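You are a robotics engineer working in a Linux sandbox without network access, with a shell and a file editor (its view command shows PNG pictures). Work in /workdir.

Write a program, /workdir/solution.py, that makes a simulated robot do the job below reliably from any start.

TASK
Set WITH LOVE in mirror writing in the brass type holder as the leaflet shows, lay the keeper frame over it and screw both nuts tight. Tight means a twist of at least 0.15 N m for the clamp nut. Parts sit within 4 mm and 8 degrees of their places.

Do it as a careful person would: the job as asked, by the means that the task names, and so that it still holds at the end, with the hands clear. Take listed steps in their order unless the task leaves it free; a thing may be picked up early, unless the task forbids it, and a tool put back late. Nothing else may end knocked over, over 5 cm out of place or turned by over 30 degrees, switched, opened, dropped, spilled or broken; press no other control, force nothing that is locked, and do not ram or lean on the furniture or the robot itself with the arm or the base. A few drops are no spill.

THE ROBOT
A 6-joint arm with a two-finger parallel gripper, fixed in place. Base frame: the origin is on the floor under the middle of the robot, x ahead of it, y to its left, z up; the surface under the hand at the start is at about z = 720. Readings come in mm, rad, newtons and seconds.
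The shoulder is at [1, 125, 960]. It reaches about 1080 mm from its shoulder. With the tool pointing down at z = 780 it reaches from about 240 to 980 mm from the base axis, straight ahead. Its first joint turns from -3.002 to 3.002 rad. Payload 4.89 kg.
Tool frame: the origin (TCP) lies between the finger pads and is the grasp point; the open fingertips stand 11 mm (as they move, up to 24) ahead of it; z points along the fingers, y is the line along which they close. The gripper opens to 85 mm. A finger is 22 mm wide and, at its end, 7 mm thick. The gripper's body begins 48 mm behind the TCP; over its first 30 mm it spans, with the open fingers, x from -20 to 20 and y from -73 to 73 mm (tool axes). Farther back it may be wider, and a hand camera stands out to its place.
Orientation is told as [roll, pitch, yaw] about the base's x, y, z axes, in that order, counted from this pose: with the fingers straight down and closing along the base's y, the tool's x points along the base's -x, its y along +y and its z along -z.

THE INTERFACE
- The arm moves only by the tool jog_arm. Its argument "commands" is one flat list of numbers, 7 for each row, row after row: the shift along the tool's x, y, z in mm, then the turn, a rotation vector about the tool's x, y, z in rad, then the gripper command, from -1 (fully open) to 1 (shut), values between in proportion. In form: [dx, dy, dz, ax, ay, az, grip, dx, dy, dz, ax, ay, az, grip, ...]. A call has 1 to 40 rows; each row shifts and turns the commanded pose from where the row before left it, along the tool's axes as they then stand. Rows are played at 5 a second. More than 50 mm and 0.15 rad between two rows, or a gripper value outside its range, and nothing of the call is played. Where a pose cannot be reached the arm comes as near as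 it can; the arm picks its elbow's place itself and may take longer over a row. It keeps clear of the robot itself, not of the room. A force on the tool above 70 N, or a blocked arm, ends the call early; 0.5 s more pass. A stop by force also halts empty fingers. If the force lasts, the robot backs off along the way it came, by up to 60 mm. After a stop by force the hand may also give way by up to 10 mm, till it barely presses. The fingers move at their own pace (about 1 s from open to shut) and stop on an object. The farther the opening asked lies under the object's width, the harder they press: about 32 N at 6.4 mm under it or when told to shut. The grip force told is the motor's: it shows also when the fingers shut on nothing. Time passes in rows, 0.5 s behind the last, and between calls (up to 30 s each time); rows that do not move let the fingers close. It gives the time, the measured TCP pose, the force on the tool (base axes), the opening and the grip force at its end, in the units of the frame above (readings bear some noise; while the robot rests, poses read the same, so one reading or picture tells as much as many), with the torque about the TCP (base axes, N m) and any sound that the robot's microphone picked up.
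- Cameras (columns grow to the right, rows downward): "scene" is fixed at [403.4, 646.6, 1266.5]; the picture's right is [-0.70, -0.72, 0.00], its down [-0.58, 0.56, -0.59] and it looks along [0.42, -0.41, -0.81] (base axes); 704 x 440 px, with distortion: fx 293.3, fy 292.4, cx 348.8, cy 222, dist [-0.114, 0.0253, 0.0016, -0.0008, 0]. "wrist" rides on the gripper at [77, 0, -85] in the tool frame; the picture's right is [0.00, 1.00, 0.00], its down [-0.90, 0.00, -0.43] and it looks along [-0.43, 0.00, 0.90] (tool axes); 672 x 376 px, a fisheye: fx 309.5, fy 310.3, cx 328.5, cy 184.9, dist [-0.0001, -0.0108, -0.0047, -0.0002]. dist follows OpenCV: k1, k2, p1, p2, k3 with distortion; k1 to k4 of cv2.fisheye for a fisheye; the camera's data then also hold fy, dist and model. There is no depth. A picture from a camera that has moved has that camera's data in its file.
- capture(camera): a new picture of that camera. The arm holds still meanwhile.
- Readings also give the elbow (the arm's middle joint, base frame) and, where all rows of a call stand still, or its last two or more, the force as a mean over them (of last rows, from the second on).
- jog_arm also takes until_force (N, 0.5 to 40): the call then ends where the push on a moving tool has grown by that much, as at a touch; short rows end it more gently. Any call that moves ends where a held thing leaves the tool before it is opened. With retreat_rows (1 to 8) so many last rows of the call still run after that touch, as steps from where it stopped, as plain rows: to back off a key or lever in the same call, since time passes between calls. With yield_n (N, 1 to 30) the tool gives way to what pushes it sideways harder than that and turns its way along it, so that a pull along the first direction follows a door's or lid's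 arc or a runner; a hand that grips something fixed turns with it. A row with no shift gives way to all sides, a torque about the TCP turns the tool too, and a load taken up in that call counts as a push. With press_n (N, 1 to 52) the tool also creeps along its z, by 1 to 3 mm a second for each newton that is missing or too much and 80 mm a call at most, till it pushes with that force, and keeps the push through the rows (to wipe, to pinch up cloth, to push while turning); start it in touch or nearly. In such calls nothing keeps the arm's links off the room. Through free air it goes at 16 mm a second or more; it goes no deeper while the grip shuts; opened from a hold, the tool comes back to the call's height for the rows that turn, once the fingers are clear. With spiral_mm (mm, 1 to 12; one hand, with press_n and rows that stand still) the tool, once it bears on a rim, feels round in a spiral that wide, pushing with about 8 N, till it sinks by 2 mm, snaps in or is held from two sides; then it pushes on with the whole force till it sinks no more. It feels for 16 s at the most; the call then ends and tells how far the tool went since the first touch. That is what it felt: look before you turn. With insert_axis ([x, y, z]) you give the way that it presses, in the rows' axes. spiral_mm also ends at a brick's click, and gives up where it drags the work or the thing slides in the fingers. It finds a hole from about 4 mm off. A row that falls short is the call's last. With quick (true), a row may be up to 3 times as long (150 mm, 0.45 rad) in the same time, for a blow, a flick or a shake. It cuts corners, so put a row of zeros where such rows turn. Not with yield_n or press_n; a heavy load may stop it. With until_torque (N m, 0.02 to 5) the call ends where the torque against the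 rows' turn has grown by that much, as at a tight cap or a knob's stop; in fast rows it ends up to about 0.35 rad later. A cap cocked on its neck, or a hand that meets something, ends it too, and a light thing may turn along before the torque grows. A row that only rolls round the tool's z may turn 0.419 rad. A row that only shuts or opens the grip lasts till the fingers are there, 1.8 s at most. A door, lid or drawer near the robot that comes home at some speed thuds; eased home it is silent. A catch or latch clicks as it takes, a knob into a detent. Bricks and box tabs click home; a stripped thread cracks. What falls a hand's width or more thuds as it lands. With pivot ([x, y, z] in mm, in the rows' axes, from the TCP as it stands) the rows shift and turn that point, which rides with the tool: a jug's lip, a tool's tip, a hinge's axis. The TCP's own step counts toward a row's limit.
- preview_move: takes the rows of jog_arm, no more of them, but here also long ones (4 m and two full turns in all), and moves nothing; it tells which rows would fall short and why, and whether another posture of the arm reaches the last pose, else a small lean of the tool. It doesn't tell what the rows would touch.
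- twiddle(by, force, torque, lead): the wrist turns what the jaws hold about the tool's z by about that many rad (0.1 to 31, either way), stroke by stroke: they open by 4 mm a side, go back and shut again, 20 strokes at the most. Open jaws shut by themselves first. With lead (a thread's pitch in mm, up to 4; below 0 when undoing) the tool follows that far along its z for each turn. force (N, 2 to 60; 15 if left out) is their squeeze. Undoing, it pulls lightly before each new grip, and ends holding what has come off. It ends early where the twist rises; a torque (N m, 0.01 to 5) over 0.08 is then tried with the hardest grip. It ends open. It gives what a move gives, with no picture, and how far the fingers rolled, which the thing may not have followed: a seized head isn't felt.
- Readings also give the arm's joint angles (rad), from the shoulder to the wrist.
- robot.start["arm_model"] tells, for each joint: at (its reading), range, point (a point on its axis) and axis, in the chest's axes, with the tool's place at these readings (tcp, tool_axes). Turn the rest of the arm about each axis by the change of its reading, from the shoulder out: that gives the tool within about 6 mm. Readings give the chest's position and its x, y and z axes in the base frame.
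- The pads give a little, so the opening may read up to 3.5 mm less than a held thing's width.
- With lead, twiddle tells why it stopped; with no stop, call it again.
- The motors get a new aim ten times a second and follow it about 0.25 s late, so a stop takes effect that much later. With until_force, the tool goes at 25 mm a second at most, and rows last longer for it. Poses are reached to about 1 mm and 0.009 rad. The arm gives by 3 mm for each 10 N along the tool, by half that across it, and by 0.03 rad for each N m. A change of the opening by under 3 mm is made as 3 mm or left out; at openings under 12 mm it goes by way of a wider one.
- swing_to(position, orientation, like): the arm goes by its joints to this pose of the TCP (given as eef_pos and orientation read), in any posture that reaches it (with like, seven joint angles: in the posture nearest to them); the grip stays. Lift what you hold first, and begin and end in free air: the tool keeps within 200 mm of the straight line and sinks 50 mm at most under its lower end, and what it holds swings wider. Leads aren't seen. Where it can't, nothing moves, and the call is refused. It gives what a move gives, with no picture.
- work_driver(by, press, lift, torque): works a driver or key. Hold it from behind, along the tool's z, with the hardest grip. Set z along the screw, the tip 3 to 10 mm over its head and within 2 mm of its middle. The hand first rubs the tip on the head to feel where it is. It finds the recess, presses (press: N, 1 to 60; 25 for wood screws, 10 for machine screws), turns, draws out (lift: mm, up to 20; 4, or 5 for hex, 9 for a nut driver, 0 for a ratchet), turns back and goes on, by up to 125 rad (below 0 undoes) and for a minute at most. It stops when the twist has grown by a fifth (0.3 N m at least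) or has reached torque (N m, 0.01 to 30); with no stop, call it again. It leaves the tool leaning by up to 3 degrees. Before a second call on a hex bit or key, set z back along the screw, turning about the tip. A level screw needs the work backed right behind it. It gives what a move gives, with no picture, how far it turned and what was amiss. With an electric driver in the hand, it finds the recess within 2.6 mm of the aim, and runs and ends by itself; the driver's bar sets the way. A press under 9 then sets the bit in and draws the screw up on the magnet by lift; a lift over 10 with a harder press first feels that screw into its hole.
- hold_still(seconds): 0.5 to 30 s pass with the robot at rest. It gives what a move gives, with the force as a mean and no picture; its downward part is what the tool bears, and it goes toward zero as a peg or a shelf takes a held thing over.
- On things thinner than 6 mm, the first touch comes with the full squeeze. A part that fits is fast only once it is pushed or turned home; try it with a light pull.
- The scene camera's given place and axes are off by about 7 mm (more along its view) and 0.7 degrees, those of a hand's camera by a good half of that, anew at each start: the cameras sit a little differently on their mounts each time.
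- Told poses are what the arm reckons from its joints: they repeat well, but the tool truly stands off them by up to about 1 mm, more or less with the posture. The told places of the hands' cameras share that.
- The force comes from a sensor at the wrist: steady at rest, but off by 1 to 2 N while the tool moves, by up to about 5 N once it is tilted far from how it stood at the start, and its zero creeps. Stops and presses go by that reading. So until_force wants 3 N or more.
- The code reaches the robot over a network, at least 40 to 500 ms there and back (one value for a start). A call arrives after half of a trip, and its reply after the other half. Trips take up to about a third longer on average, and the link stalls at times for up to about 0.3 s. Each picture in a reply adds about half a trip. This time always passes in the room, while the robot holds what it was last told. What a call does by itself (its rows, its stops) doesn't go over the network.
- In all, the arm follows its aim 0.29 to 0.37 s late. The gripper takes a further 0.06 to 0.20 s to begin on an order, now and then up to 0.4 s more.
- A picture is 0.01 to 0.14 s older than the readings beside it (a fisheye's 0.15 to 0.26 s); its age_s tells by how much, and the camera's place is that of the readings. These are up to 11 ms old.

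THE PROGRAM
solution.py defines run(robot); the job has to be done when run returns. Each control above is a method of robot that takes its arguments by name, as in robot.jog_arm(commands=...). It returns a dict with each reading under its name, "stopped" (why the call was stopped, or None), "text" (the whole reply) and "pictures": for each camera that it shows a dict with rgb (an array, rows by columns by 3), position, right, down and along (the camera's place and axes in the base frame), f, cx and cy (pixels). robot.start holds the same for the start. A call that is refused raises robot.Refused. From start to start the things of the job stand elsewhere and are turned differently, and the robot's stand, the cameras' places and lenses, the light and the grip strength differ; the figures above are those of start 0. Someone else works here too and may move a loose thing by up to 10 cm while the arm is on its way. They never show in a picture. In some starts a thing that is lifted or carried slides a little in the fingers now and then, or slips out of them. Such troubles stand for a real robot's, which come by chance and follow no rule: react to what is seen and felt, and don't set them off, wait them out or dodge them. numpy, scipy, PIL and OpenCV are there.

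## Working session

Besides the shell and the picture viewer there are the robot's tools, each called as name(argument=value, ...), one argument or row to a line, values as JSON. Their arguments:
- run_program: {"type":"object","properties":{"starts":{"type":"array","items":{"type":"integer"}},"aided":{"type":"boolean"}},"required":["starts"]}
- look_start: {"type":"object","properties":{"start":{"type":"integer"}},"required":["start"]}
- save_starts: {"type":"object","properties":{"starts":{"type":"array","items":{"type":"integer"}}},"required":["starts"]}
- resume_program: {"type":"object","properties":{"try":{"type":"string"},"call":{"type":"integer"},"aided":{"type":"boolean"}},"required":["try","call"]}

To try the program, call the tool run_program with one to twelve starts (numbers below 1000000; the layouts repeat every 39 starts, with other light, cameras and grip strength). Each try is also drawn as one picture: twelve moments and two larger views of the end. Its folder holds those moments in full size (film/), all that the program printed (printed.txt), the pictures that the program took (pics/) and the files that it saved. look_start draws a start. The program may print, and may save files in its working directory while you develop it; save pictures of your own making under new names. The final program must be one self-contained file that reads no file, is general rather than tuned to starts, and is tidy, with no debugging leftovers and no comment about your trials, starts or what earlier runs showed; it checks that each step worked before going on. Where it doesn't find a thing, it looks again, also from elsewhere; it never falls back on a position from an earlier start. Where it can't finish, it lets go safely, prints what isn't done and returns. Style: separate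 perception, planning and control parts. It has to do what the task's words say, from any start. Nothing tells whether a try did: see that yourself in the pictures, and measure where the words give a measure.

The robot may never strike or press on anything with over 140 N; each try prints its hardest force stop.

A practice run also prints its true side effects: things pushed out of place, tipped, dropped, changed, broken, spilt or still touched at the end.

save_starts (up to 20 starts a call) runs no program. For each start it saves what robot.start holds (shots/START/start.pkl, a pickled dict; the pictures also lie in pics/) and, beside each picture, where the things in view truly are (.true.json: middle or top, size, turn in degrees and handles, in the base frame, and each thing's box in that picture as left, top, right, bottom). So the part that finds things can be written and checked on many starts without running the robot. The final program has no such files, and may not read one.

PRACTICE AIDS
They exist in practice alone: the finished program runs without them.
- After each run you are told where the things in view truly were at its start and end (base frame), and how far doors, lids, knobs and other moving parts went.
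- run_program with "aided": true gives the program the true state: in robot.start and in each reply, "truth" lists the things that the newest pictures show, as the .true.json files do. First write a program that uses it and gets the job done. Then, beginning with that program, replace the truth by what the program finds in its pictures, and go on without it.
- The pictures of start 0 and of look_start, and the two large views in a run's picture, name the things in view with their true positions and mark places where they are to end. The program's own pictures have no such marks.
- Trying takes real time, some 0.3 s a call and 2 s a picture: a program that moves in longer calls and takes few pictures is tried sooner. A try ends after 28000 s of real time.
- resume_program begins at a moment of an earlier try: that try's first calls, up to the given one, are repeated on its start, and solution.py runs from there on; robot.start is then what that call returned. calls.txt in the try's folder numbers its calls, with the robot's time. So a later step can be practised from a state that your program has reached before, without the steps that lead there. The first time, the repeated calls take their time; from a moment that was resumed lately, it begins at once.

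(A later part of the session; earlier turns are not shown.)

```bash
cd /workdir && cat src/e_plan.py src/f_control.py dev/common.py build.py tab.py
```

```text
# ======================================================================================
# Planning: what the arm reaches, and how parts are taken and turned
# ======================================================================================

class Kinematics:
    """The arm's own model of its joints."""

    def __init__(self, start):
        model = start["arm_model"]
        self.home, self.limits = np.array(model["at"]), np.array(model["range"])
        self.points, self.axes = np.array(model["point"]), np.array(model["axis"])
        self.chest = make_pose(np.transpose(start["chest axes"]), start["chest position"])
        self.tool = make_pose(np.transpose(model["tool_axes"]), model["tcp"])

    def forward(self, joints):
        """The tool's pose, and its shift and turn for a turn of each joint."""
        link, points, axes = self.chest, [], []
        for point, axis, angle in zip(self.points, self.axes, joints - self.home):
            points.append(apply(link, point))
            axes.append(link[:3, :3] @ axis)
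            link = link @ shift(*point) @ turn(axis, angle) @ shift(*-point)
        tool = link @ self.tool
        return tool, np.hstack([np.cross(axes, tool[:3, 3] - points), axes]).T

    def solve(self, pose, margin=0.06):
        """The joint angles for a pose in the arm's usual posture, or None if it is out of reach."""
        joints, scale = self.home.copy(), np.array([1, 1, 1, 300, 300, 300.0])
        for _ in range(40):
            tool, slopes = self.forward(joints)
            roll = (inverse(tool) @ pose)[:2, :2]
            joints[-1] = wrap(joints[-1] + np.arctan2(roll[1, 0] - roll[0, 1], roll[0, 0] + roll[1, 1]))
            tool, slopes = self.forward(joints)
            miss = scale * np.concatenate([pose[:3, 3] - tool[:3, 3],
                                           tool[:3, :3] @ rotation_between(tool, pose)])
            if np.linalg.norm(miss) < 1.0:
                movable = self.limits[:, 1] > self.limits[:, 0]
                room = np.minimum(joints - self.limits[:, 0], self.limits[:, 1] - joints)
                return joints if room[movable].min() > margin and room[3] > 3 * margin else None
            step = np.linalg.lstsq(scale[:, None] * slopes, miss, rcond=1e-4)[0]
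            joints = joints + step * min(1.0, 0.4 / np.abs(step).max())
        return None

    def reaches(self, *poses):
        return all(self.solve(pose) is not None for pose in poses)

    def route(self, start, goal):
        """Poses on a straight line that turn the tool the way round that the wrist allows."""
        first, last = self.solve(start, margin=-0.1), self.solve(goal, margin=0.0)
        if first is None or last is None or abs(last[-1] - first[-1]) < 2.0:
            return [goal]
        return [make_pose(self.forward(first + part * (last - first))[0][:3, :3],
                          start[:3, 3] + part * (goal[:3, 3] - start[:3, 3]))
                for part in (0.25, 0.5, 0.75)] + [goal]


# ======================================================================================
# Control: the arm, its grip and its sense of touch
# ======================================================================================

class Trouble(Exception):
    """A step did not go as planned."""


class Arm:
    """Moves the tool by poses in the base frame. The aim is the pose that was commanded last."""
    ROW_SHIFT, ROW_TURN, CALL_ROWS = 45.0, 0.14, 40
    SLACK = 0.75

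    def __init__(self, robot):
        self.robot, self.grip, self.rest_force, self.rest_moment = robot, -1.0, np.zeros(3), np.zeros(3)
        self.kinematics = Kinematics(robot.start)
        self._read(robot.start)
        self.aim = self.pose

    def _read(self, reply):
        self.reply = reply
        self.pose = make_pose(Rotation.from_euler("xyz", reply["orientation"]).as_matrix(),
                              reply["eef_pos"]) @ FINGERS_DOWN
        self.force = np.array(reply.get("mean force", reply["ft_force"]), float) - self.rest_force
        self.moment = np.array(reply["moment"], float) - self.rest_moment
        self.opening, self.squeeze = reply["grip_width"], reply["gripper_force"]
        self.joints = np.array(reply["joint angles"], float)

    def _rows(self, way, pace):
        rows, here = [], self.aim
        for goal in way:
            travel, twist = goal[:3, 3] - here[:3, 3], rotation_between(here, goal)
            count = int(np.ceil(max(np.linalg.norm(travel) / pace, np.linalg.norm(twist) / self.ROW_TURN, 0.5)))
            for _ in range(count):
                rows.append([*(travel @ here[:3, :3] / count), *(twist / count), self.grip])
                here = shift(*travel / count) @ here @ turn(twist / count)
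        return rows

    def _play(self, rows, **options):
        """Plays rows. Returns why they were stopped, or None."""
        for first in range(0, len(rows), self.CALL_ROWS):
            batch = rows[first:first + self.CALL_ROWS]
            self._read(self.robot.jog_arm(commands=[float(v) for row in batch for v in row], **options))
            if self.reply["stopped"] or "press_n" in options:
                self.aim = self.pose
                return self.reply["stopped"]
            for row in batch:
                self.aim = self.aim @ shift(*row[:3]) @ turn(row[3:6])
        return None

    def _still(self, count):
        return [[0, 0, 0, 0, 0, 0, self.grip]] * count

    def move(self, *way, pace=ROW_SHIFT):
        """Goes through free air, by way of the given poses."""
        route = [step for start, goal in zip([self.aim, *way], way) for step in self.kinematics.route(start, goal)]
        stopped = self._play(self._rows(route, pace) + self._still(1))
        if stopped or np.linalg.norm(self.pose[:3, 3] - way[-1][:3, 3]) > 5:
            self.aim = self.pose
            raise Trouble(f"the arm did not get through ({stopped})")

    def tare(self):
        self._play(self._still(3))
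        self.rest_force, self.rest_moment = self.rest_force + self.force, self.rest_moment + self.moment
        self.force, self.moment = np.zeros(3), np.zeros(3)

    def feel(self, goal, force=4.0, pace=2.0):
        """Goes toward a pose till it meets something. Returns whether it did."""
        start, way = self.aim, unit(goal[:3, 3] - self.aim[:3, 3])
        met = bool(self._play(self._rows([goal], pace), until_force=force))
        if met:
            self.aim = shift(*way * (way @ (self.pose[:3, 3] - start[:3, 3]))) @ start
        return met

    def open_to(self, opening):
        self.grip = float(np.clip(1 - 2 * opening / FULL_OPENING, -1, 1))
        self._play(self._still(1))
import sys,pickle,time,glob,json
sys.path.insert(0,'/workdir')
from lib import *
np.set_printoptions(precision=2,suppress=True,linewidth=200)
STARTS=[5,6,12,13,18,19,21,23,32,33,34,35]
def load(s): return pickle.load(open(f'/workdir/runs/006_start{s}/data.pkl','rb'))
def kind_of(name):
    return ' ' if name=='spacer slug' else name.split()[1].upper() if 'slug' in name else None
def draw(view,items,centre=None,half=60,scale=4):
    """items: (shape,pose,colour)"""
    im=np.clip(view.rgb[...,::-1],0,255).astype(np.uint8)
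    o=np.zeros(2)
    if centre is not None:
        c=np.round(view.project(np.array([centre],float))[0]).astype(int)
        im=cv2.getRectSubPix(im,(2*half+1,2*half+1),(float(np.clip(c[0],-999,999)),float(np.clip(c[1],-999,999)))); o=c-half
    im=cv2.resize(im,None,fx=scale,fy=scale,interpolation=cv2.INTER_CUBIC)
    for shape,pose,col in items:
        rows=shape.visible(shape.edges,pose,view.eye)
        P=apply(pose,rows[:,:3]); P=P[view.shows(P)]
        for p in (view.project(P)-o+.5)*scale-.5:
            cv2.circle(im,(int(p[0]*4),int(p[1]*4)),4,col,-1,cv2.LINE_AA,2)
    return im
def montage(ims,cols,out='/workdir/v.png'):
    H=max(i.shape[0] for i in ims);W=max(i.shape[1] for i in ims)
    M=np.zeros(((len(ims)+cols-1)//cols*H,cols*W,3),np.uint8)
    for k,i in enumerate(ims): M[k//cols*H:k//cols*H+i.shape[0],k%cols*W:k%cols*W+i.shape[1]]=i
    cv2.imwrite(out,M)
def label(im,text):
    cv2.putText(im,text,(3,14),0,0.45,(0,0,0),3); cv2.putText(im,text,(3,14),0,0.45,(255,255,255),1); return im
import glob,sys
parts=sorted(glob.glob('/workdir/src/*.py'))
src=''.join(open(p).read() for p in parts).rstrip()+'\n'
open('/workdir/lib.py','w').write(src)
if len(sys.argv)>1:
    extra='' if sys.argv[1]=='-' else '\n\n'+open(sys.argv[1]).read()
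    open('/workdir/solution.py','w').write(src+extra)
import json,pickle,numpy as np,sys
def truth(s):
    T={}
    for c in('scene','wrist'):
        for t in json.load(open(f'shots/{s}/pics/000_{c}.true.json'))['things']:
            T[(t['name'],tuple(t['centre']))]=t
    return list(T.values())
if __name__=='__main__':
  for s in map(int,sys.argv[1:]):
    T=truth(s)
    d=pickle.load(open(f'shots/{s}/start.pkl','rb'))
    b=[t for t in T if t['name']=='keeper frame'][0]
    a=np.radians(b['yaw']);R=np.array([[np.cos(a),np.sin(a)],[-np.sin(a),np.cos(a)]])
    c=np.array(b['centre'][:2])-R.T@[0,100]
    print('S',s,'board',c.round(),b['yaw'],'kz',b['foot_top_z'])
    o=''
    for t in T:
        if t is b or t['name'] in('type kit board','clamp nut','type holder'): continue
        p=R@(np.array(t['centre'][:2])-c)
        n=t['name'].replace('letter ','').replace(' slug','').replace('clamp ','').replace('type ','').replace(' frame','').replace('spacer','_')
        if n in 'kn' and t['tilt']==0 and abs(t['yaw']-b['yaw'])<2: continue
        o+=' %s(%d,%d,%d%s%s)'%(n,p[0],p[1],(t['yaw']-b['yaw']+180)%360-180,' T%d'%t['tilt'] if t['tilt'] else '', ' z%d'%(t['foot_top_z'][0]-b['foot_top_z'][0]+20) if t['foot_top_z'][0]-b['foot_top_z'][0]!=-10 else '')
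    print(o)
```

```bash
cd /workdir && cat dev/base.py dev/t_all.py dev/t_nut2.py dev/c_spots.py dev/c_cal.py dev/t_fine.py; ls runs; python3 tab.py $(seq 0 38)
```

```text
import numpy as np, cv2, pickle
from scipy.spatial.transform import Rotation as Rot
R0=np.diag([-1.,1,-1])
def tool_R(o): return Rot.from_euler('xyz',o).as_matrix()@R0
def down(yaw,pitch=0.):
    return Rot.from_euler('z',yaw).as_matrix()@Rot.from_euler('y',pitch).as_matrix()@R0
class Arm:
    def __init__(s,robot):
        s.r=robot; s.last=robot.start; s.g=-1.
    @property
    def p(s): return np.array(s.last['eef_pos'],float)
    @property
    def R(s): return tool_R(s.last['orientation'])
    def rows(s,way,step=45.,ang=0.14):
        p,R=s.p,s.R; out=[]
        for P,Q in way:
            rv=Rot.from_matrix(R.T@Q).as_rotvec()
            n=int(max(1,np.ceil(np.linalg.norm(P-p)/step),np.ceil(np.linalg.norm(rv)/ang)))
            d=(P-p)/n
            for i in range(n):
                out.append(list(R.T@d)+list(rv/n)+[s.g])
                R=R@Rot.from_rotvec(rv/n).as_matrix()
            p=np.array(P,float)
        return out
    def play(s,rows,**k):
        for i in range(0,len(rows),40):
            s.last=s.r.jog_arm(commands=[float(x) for r in rows[i:i+40] for x in r],**k)
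            if s.last['stopped']: print('stopped',s.last['stopped']);break
        return s.last
    def go(s,P,Q,**k):
        return s.play(s.rows([(np.array(P,float),Q)],k.pop('step',45.)),**k)
    def look(s,target,yaw,pitch,dist):
        Q=down(yaw,pitch)
        cam=np.array(target,float)-dist*Q@np.array([-.431,0,.902])
        s.go(cam-Q@np.array([77,0,-85.]),Q)
        return s.r.capture(camera='wrist')
def things(r):
    t=r['truth']; return t['things'] if isinstance(t,dict) else t
def run(robot):
    np.set_printoptions(precision=2,suppress=True,linewidth=200)
    a=Arm(robot)
    T={}
    def cap():
        r=robot.capture(camera='wrist')
        for t in things(r): T[t['name']]=t
    for t in things(robot.start): T[t['name']]=t
    nuts=[t for t in things(robot.start) if t['name']=='clamp nut']
    H=level_pose(T['type holder']['centre'][:2]+[743.2],-45*DEG)
    def show(tag):
        q=inverse(H)@a.pose
        print(tag,q[:3,3],'aim',(inverse(H)@a.aim)[:3,3],'F',a.force@H[:3,:3],'M',a.moment@H[:3,:3],a.opening,a.squeeze,(a.reply['stopped'] or '')[:18],a.reply['t'])
    end=65.5
    for k in LINE:
        n='spacer slug' if k==' ' else 'letter %s slug'%k.lower()
        for _ in range(2):
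            t=T[n]; S=level_pose(t['centre'][:2]+[t['foot_top_z'][0]],t['yaw']*DEG)
            G=shift(WIDTH[k]/2-11.5,0,8+24.2)@turn(Z,np.pi)@FINGERS_DOWN
            if not a.kinematics.reaches(S@G): G=G@turn(Z,np.pi)
            a.move(shift(z=60)@S@G); cap()
        a.open_to(32)
        a.move(S@G,pace=15)
        a.open_to(0); show(k+' shut'); cap()
        a.move(shift(z=60)@S@G)
        x=end-WIDTH[k]/2-(2.5 if k!='E' else 1)
        a.move(H@shift(x,0,30)@G)
        a.tare(); cap()
        for y in (0,1.2,-1.2,2.4,-2.4):
            a.move(H@shift(x,y,5)@G,pace=10)
            a.feel(H@shift(x,y,-11)@G,force=7); show('   felt')
            if (inverse(H)@a.pose@inverse(G))[2,3]<-2: break
        a.move(shift(z=1.2)@a.aim)
        a.feel(shift(*H[:3,0]*6)@a.aim,force=4,pace=1); show('   slid')
        end=(inverse(H)@a.pose@inverse(G))[0,3]-WIDTH[k]/2; print('   end',end)
        a.open_to(27); show('   open')
        a.move(shift(z=45)@a.aim,pace=15); cap()
    t=T['keeper frame']; K=level_pose(t['centre'][:2]+[740],t['yaw']*DEG)
    G=shift(0,0,0.8+22.2)@turn(Z,np.pi)@FINGERS_DOWN
    a.open_to(58); a.move(shift(z=50)@K@G); cap(); a.move(K@G,pace=10); a.open_to(0); show('keeper shut')
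    a.move(shift(z=50)@K@G); a.move(H@shift(0,0,25)@G); a.tare(); cap()
    for x,y in ((0.6,0.3),(1.2,0),(0,1.2),(0,-1.2),(-1.2,0),(1.2,1.2),(-1.2,1.2),(1.2,-1.2),(-1.2,-1.2)):
        a.move(H@shift(x,y,21)@G,pace=10)
        a.feel(H@shift(x,y,-4)@G,force=6); show('   felt'); cap()
        if (inverse(H)@a.pose@inverse(G))[2,3]<3: break
    a.open_to(54); a.move(shift(z=50)@a.aim,pace=15); cap()
    import pickle; pickle.dump(nuts,open('nuts.pkl','wb'))
def things(r):
    t=r['truth']; return t['things'] if isinstance(t,dict) else t
def run(robot):
    np.set_printoptions(precision=2,suppress=True,linewidth=200)
    import pickle
    st=dict(robot.start)
    if 'eef_pos' not in st: st.update(robot.hold_still(seconds=0.5))
    print(st.keys())
    if 'arm_model' not in st: st['arm_model']=MODEL
    robot.start=st
    a=Arm(robot); a.open_to(34)
    H=level_pose([562.3,421.3,743.2],-45*DEG)
    def cap():
        r=robot.capture(camera='wrist')
        print('   truth',[(t['name'],t['centre'],t['yaw'],t['tilt']) for t in things(r) if t['name']=='clamp nut' or 'i slug' in t['name']])
    def show(tag):
        q=inverse(H)@a.pose
        print(tag,q[:3,3],'yaw %.2f'%heading(q[:3,0]),'aim',(inverse(H)@a.aim)[:3,3],'F',a.force@H[:3,:3],'M',a.moment@H[:3,:3],a.opening,a.squeeze,(a.reply['stopped'] or '')[:18],a.reply['t'])
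    G=shift(0,0,24.2)@FINGERS_DOWN
    a.open_to(26)
    P=lambda ang,z: H@shift(86.3,-0.2,z)@G@turn(Z,ang)
    a.move(P(-0.5,15.5)); a.tare(); show('start'); cap()
    def roll(ang,n):
        return [[0,0,0,0,0,ang/n,a.grip]]*n
    for i in range(26):
        a.open_to(0)
        st=a._play(roll(1.0,5),until_torque=0.08); show('stroke %d'%i)
        if st:
            print(st)
            for k in range(25):
                a._play(roll(0.04,1)+a._still(1)); show('    +0.04')
                if a.moment[2]>0.9: break
            cap()
            break
        a.open_to(26)
        a._play(roll(-1.0,3))
    a.open_to(26); a.move(shift(z=40)@a.aim); cap()
MODEL={'at': [0.38327, 0.20735, 0.0, 1.60378, 1.8106, 1.56975, 0.3831], 'range': [[-2.96706, 2.96706], [-1.65806, 1.95477], [0.0, 0.0], [0.03491, 2.86234], [-1.15192, 4.76475], [-2.96706, 2.96706], [-3.05433, 3.05433]], 'point': [[60.0, 0.0, 0.0], [8.4, 128.0, 0.0], [8.4, 128.0, 0.0], [138.5, 39.2, 415.9], [491.6, 181.6, 322.6], [444.1, 299.4, 322.6], [536.8, 336.9, 222.6]], 'axis': [[0.0, 0.0, 1.0], [-0.374, 0.9274, 0.0], [0.0, 0.0, 0.0], [-0.374, 0.9274, 0.0], [0.374, -0.9274, 0.0], [-0.9274, -0.374, 0.0005], [-0.0008, 0.0009, -1.0]], 'slides': [False, False, False, False, False, False, False], 'tcp': [536.7, 337.0, 80.5], 'tool_axes': [[-1.0, -0.0003, 0.0008], [-0.0003, 1.0, 0.0009], [-0.0008, 0.0009, -1.0]]}
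from common import *
cal=pickle.load(open('dev/cal.pkl','rb'))
ims=[]
for s in STARTS:
    d=load(s); m,h=cal[s]
    for k,e in enumerate(d[5:10]):
        v=View(e['pic'],m,85); t=time.time()
        bl=[centred_box(109,33,-13,2).placed(h),centred_box(108,28,-13,4).placed(h@shift(0,110))]
        spots,P,mk=small_things(v,h,bl)
        tr={n:np.array(t_['centre']) for n,t_ in e['truth'].items() if 'slug' in n}
        false=[apply(inverse(h),p).round() for p in spots if min(apart(v.onto_level(c*1.,p[2]),p) for c in list(tr.values())+[apply(h,[x,70,5]) for x in(-190,190)])>15]
        miss=[(n,apply(inverse(h),c).round()) for n,c in tr.items() if v.shows(c[None],bl,8)[0] and np.abs(c-P.centre).max()<215 and min([apart(p,v.onto_level(c*1.,p[2])) for p in spots]+[99])>15]
        if false or miss: print(s,k,'false',false,'miss',miss)
        if s in(5,18,32) :
            im=np.clip(P.rgb[...,::-1],0,255).astype(np.uint8).copy(); im[~P.valid]//=3
            im[mk>0]=(0,0,255)
            for p in spots: cv2.circle(im,tuple(int(x) for x in((p-P.centre)[1::-1]/1.5+P.middle)),14,(0,255,0),1)
            ims.append(im)
print(time.time()-t)
montage(ims,5)
from common import *
out={}
ims=[]
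for s in STARTS:
    d=load(s); t=time.time()
    tr=d[4]['truth']['type holder']
    v0=View(d[0]['pic'],opening=85)
    c,g=sight_holder(v0,(*tr['centre'][:2],743)+np.array([30,-20,0]),200,2)
    views=[View(e['pic'],opening=85) for e in d[1:5]]
    fits=[fit_holder(v,g) for v in views]
    t1=time.time()-t
    m,h,r=calibrate(views,[f[0] for f in fits])
    m2,h2,r2=calibrate(views,[h]*4,743.0)
    print(s,'%.2f'%c,g[:2,3]-tr['centre'][:2],'%.1f'%(heading(g[:3,0])/DEG),[round(f[1],2) for f in fits],'mount',m[:3,3],1000*rotation_between(np.eye(4),m),'holder',h[:3,3]-(tr['centre'][:2]+[743]),'%.2f'%(heading(h[:3,0])/DEG),'%.2f %.2f'%(r,r2),'%.1f %.1f'%(t1,time.time()-t))
    out[s]=(m2,h2)
    if s in(5,13,21): ims+=[draw(v,[(holder_shape(),h2,(0,0,255))],h2[:3,3],165,2) for v in views[1:]]
pickle.dump(out,open('dev/cal.pkl','wb'))
montage(ims,3)
def run(robot):
    np.set_printoptions(precision=2,suppress=True,linewidth=200)
    a=Arm(robot); log=[]
    P=np.array([597,527,800.])
    for yaw in(-np.pi/4,-0.3):
        Q=down(yaw)
        a.go(P,Q); a.play([[0,0,0,0,0,0,-1]]*2)
        for ax in range(6):
            p0,R0_=a.p,a.R
            st=0.25 if ax<3 else 0.003
            n=14 if ax<3 else 8
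            c=0
            for sg in(1,-1):
                for i in range(n):
                    r=[0]*6+[-1]; r[ax]=sg*st; c+=sg*st
                    a.play([r])
                    print(ax,'%.3f'%c,'tool',R0_.T@(a.p-p0),1000*Rot.from_matrix(R0_.T@a.R).as_rotvec(),'base',a.p,a.last['orientation'],a.last['joint angles'])
002_start1
004_start0
005_start0
006_start12
006_start13
006_start18
006_start19
006_start21
006_start23
006_start32
006_start33
006_start34
006_start35
006_start5
006_start6
009_start0
010_start0
011_start0
012_start0
013_start1
014_start22
015_start22
016_start22
S 0 board [604. 534.] -45.0 kz [740.0, 745.0]
 w(-70,-134,137) i(152,-141,-147) t(28,-184,13 z0) h(-210,-182,-83 T90 z0) _(260,-40,56) l(17,-61,-129) o(-159,-151,98) v(81,-182,-149 z0) e(-110,-129,-1)
S 1 board [569. 428.] -45.0 kz [740.0, 745.0]
 w(6,-124,-9) i(212,-40,-138) t(-33,-98,147) h(98,-79,124) _(271,-150,-46) l(-192,-153,-117) o(-223,-31,-53) v(230,-139,-166) e(17,-175,174 z0)
S 2 board [534. 534.] -45.0 kz [740.0, 745.0]
 w(-46,-102,117) i(-41,-146,161) t(177,-94,-177) h(6,-142,-136) _(257,-38,102) l(-246,-88,-102) o(-181,-139,74) v(313,-82,6 z0) e(7,-77,26)
S 3 board [604. 463.] -45.0 kz [740.0, 745.0]
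 w(67,-107,69) i(-79,-148,-57) t(0,-100,-96) h(-232,-84,2) _(202,-182,97 z0) l(-234,-177,25 z0) o(-273,-122,-62) v(284,-18,-146) e(-36,-130,160)
S 4 board [710. 498.] -45.0 kz [740.0, 745.0]
 w(200,-40,108) i(12,-183,-87 z0) t(101,-175,-170 z0) h(9,-64,99) _(118,-98,-13) l(-149,-143,160) o(-236,-55,-27) v(249,-135,83) e(-74,-105,19)
S 5 board [746. 534.] -45.0 kz [740.0, 745.0]
 w(28,-92,-167) i(127,-189,9 T102 z-4) t(72,-92,-52) h(-291,-21,-24) _(205,-95,-44) l(-72,-158,141) o(-156,-146,29) v(132,-32,-87) e(-47,-81,155)
S 6 board [710. 428.] -45.0 kz [740.0, 745.0]
 w(211,-172,-143 T24 z-1) i(33,-131,82) t(-166,-136,-138) h(-318,-54,-105 z0) _(271,-20,150) l(-199,-32,67) o(-55,-63,-105) v(203,-126,-160) e(318,-78,156 z0)
S 7 board [675. 463.] -45.0 kz [740.0, 745.0]
 w(-1,-78,154) i(168,-157,-93) t(-161,-158,-135) h(27,-134,-123) _(240,-141,-134) l(-159,-90,105) o(-289,-20,45) v(-40,-182,36 T90 z0) e(-72,-182,23 z0)
S 8 board [746. 463.] -45.0 kz [740.0, 745.0]
 w(42,-92,25) i(283,-115,-11) t(-186,-129,-170) h(-165,-64,72) _(-62,-155,-139) l(-217,-29,-19) o(-149,-131,175) v(111,-128,74) e(19,-146,3)
S 9 board [498. 498.] -45.0 kz [740.0, 745.0]
 w(87,-106,71) i(38,-144,12) t(81,-149,-103) h(-121,-187,118 T90 z0) _(278,-81,-80) l(-200,-172,102 z0) o(12,-88,-152) v(220,-178,130 z0) e(-6,-177,62 z0)
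S 10 board [640. 498.] -45.0 kz [740.0, 745.0]
 w(3,-136,-134) i(276,-111,172) t(-138,-150,91) h(-79,-158,-51) _(-71,-67,140) l(-233,-140,-68) o(-283,-83,-179) v(-84,-111,68) e(155,-187,84 T90 z0)
S 11 board [534. 534.] -45.0 kz [740.0, 745.0]
 w(-113,-105,-63) i(312,-69,36 z0) t(-35,-171,-96 z0) h(-183,-148,12) _(310,-29,151 z0) l(2,-97,118) o(-60,-105,5) v(145,-137,141) e(82,-150,113)
S 12 board [640. 428.] -45.0 kz [740.0, 745.0]
 w(94,-62,101) i(-23,-180,91 T90 z0) t(106,-145,-17) h(-79,-83,-3) _(159,-85,-66) l(-157,-136,135) o(-277,-142,-52) v(24,-155,-94) e(238,-124,107)
S 13 board [710. 498.] -45.0 kz [740.0, 745.0]
 w(115,-146,99) i(45,-182,100 z0) t(106,-90,-129) h(-316,-25,93 z0) _(224,-123,20) l(-166,-172,168 T32 z-1) o(-8,-99,126) v(313,-145,-64 T27 z-1) e(219,-175,-77 z0)
S 14 board [675. 392.] -45.0 kz [740.0, 745.0]
 w(14,-107,-12) i(292,-73,-64) t(127,-171,-86 z0) h(-46,-83,164) _(0,-64,38) l(-198,-187,-84 T90 z0) o(-24,-181,135 z0) v(186,-79,97) e(207,-139,-49)
S 15 board [675. 534.] -45.0 kz [740.0, 745.0]
 w(214,-101,-53) i(-79,-136,-44) t(-246,-20,-136) h(-124,-184,-142 z0) _(160,-182,104 z0) l(-7,-78,-66) o(-313,-30,-23 z0) v(140,-135,-133) e(261,-23,149)
S 16 board [710. 428.] -45.0 kz [740.0, 745.0]
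 w(16,-68,134) i(-65,-105,178) t(142,-136,141) h(-319,-62,33 z0) _(270,-55,-19) l(-15,-155,168) o(-241,-38,-61) v(62,-154,-90) e(61,-76,19)
S 17 board [604. 392.] -45.0 kz [740.0, 745.0]
 w(242,-98,-87) i(2,-85,96) t(149,-49,81) h(-210,-185,83 T90 z0) _(287,-53,127) l(-240,-127,94) o(-132,-179,139 z0) v(65,-153,-141) e(192,-105,-63)
S 18 board [604. 463.] -45.0 kz [740.0, 745.0]
 w(-12,-180,48 T90 z0) i(103,-94,-57) t(-22,-96,-68) h(115,-143,-36) _(184,-139,-113) l(-79,-94,11) o(-321,-81,-100 T102 z-4) v(288,-144,-173) e(288,-66,-153)
S 19 board [533. 463.] -45.0 kz [740.0, 745.0]
 w(312,-66,45 T25 z-1) i(100,-79,-118) t(-94,-178,-155 z0) h(-53,-109,164) _(33,-141,145) l(-32,-66,-122) o(-228,-146,-109) v(184,-110,35) e(12,-181,-139 z0)
S 20 board [604. 463.] -45.0 kz [740.0, 745.0]
 w(270,-58,54) i(243,-124,123) t(81,-114,-5) h(-65,-78,67) _(-16,-177,-164 z0) l(-42,-137,172) o(-258,-109,36) v(21,-158,153) e(210,-25,150)
S 21 board [569. 569.] -45.0 kz [740.0, 745.0]
 w(241,-173,150 T23 z-1) i(-114,-133,42) t(-249,-80,-12) h(-329,-122,83 T102 z-4) _(142,-137,-53) l(-72,-86,96) o(-6,-141,152) v(96,-72,50) e(51,-129,74)
S 22 board [569. 428.] -45.0 kz [740.0, 745.0]
 w(296,-43,30) i(140,-54,-92) t(21,-135,-78) h(27,-97,-69) _(84,-64,91) l(-144,-67,-17) o(-156,-140,16) v(-81,-104,-167) e(192,-119,130)
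S 23 board [604. 463.] -45.0 kz [740.0, 745.0]
 w(-17,-122,132) i(-21,-69,-170) t(-241,-182,-91 T90 z0) h(-106,-175,20 T28 z0) _(219,-64,131) l(13,-175,155 z0) o(-324,-135,75 T102 z-4) v(126,-139,-56) e(86,-88,48)
S 24 board [639. 499.] -45.0 kz [740.0, 745.0]
 w(-88,-101,-93) i(313,-129,4 T90 z0) t(-45,-180,77 z0) h(74,-119,-85) _(92,-78,20) l(-11,-58,-102) o(-283,-94,171) v(311,-89,-7 z0) e(154,-36,118)
S 25 board [639. 569.] -45.0 kz [740.0, 745.0]
 w(36,-83,-132) i(63,-147,-41) t(0,-134,127) h(-159,-119,-173) _(154,-84,145) l(-139,-60,-38) o(-288,-89,-51) v(194,-64,-99) e(90,-93,116)
S 26 board [534. 463.] -45.0 kz [740.0, 745.0]
 w(157,-50,10) i(-72,-144,98) t(-320,-35,-6 T90 z0) h(119,-93,90) _(190,-131,-143) l(-253,-83,160) o(-318,-94,178 z0) v(239,-49,-10) e(-15,-178,-94 T90 z0)
S 27 board [710. 498.] -45.0 kz [740.0, 745.0]
 w(-56,-154,61) i(-49,-79,-77) t(-176,-134,115) h(-289,-126,-179) l(62,-141,35) o(-93,-86,135) v(135,-59,81) e(-4,-90,7)
S 28 board [533. 463.] -45.0 kz [740.0, 745.0]
 w(216,-30,109) i(84,-151,-155) t(-96,-174,-173 T28 z0) h(-295,-109,118) _(156,-129,111) l(-309,-20,-177 z0) o(-54,-176,-42 z0) v(275,-49,-25) e(129,-60,-76)
S 29 board [746. 534.] -45.0 kz [740.0, 745.0]
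 w(-22,-153,-71) i(85,-152,-49) t(130,-139,23) h(-265,-61,-57) _(13,-70,151) l(-260,-129,-31) o(-77,-148,46) v(-32,-58,95) e(-173,-181,-97 z0)
S 30 board [604. 463.] -45.0 kz [740.0, 745.0]
 w(219,-56,20) i(60,-151,36) t(28,-71,-117) h(-177,-179,-88 z0) _(-39,-86,2) l(-318,-141,-149 z0) o(6,-136,-78) v(150,-100,167) e(259,-125,-151)
S 31 board [569. 569.] -45.0 kz [740.0, 745.0]
 w(-97,-188,80 T90 z0) i(44,-66,-135) t(-239,-147,-135) h(-140,-89,-31) _(118,-61,26) l(-250,-20,0) o(-317,-70,-7 T90 z0) v(-55,-115,36) e(84,-114,2)
S 32 board [604. 463.] -45.0 kz [740.0, 745.0]
 w(188,-180,76 z0) i(127,-174,-174 z0) t(-18,-184,-101 z0) h(-317,-47,-98 z0) _(67,-177,-54 T90 z0) l(-58,-78,-83) o(-140,-187,79 T90 z0) v(323,-91,34 T90 z0) e(-53,-140,127)
S 33 board [604. 392.] -45.0 kz [740.0, 745.0]
 w(-108,-67,-141) i(118,-172,-89 T90 z0) t(-229,-139,-50) h(-153,-60,-147) _(80,-175,42 z0) l(-48,-90,9) o(-282,-71,66) v(51,-77,-137) e(331,-115,70 T102 z-4)
S 34 board [675. 463.] -45.0 kz [740.0, 745.0]
 w(328,-119,-171 T90 z0) i(170,-167,-105 z0) t(-297,-46,-143) h(-76,-72,170) _(60,-140,-175) l(-29,-81,24) o(-157,-176,-108 T90 z0) v(109,-182,116 z0) e(-44,-134,35)
S 35 board [569. 569.] -45.0 kz [740.0, 745.0]
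 w(129,-126,-37) i(-16,-152,-68) t(-222,-181,-94 T90 z0) h(-69,-175,-28 T29 z0) _(85,-80,2) l(41,-110,-77) o(-200,-25,-82) v(-65,-84,82) e(280,-78,-129)
S 36 board [639. 499.] -45.0 kz [740.0, 745.0]
 w(252,-141,-99) i(46,-184,-174 z0) t(-111,-129,-108) h(26,-83,-87) _(168,-134,43) l(82,-59,107) o(-240,-100,27) v(-29,-180,-97 z0) e(-89,-173,71 z0)
S 37 board [675. 534.] -45.0 kz [740.0, 745.0]
 w(253,-184,109 T90 z0) i(65,-143,17) t(-261,-89,-130) h(-17,-177,-124 z0) _(156,-42,-151) l(-180,-177,-139 T90 z0) o(-318,-22,-136 z0) v(-102,-73,41) e(275,-91,-15)
S 38 board [639. 428.] -45.0 kz [740.0, 745.0]
 w(299,-127,-177) i(259,-115,-43) t(-292,-85,-153) h(-97,-95,138) l(-225,-42,-9) o(-252,-136,-124) v(83,-143,8) e(-9,-97,-13)
```

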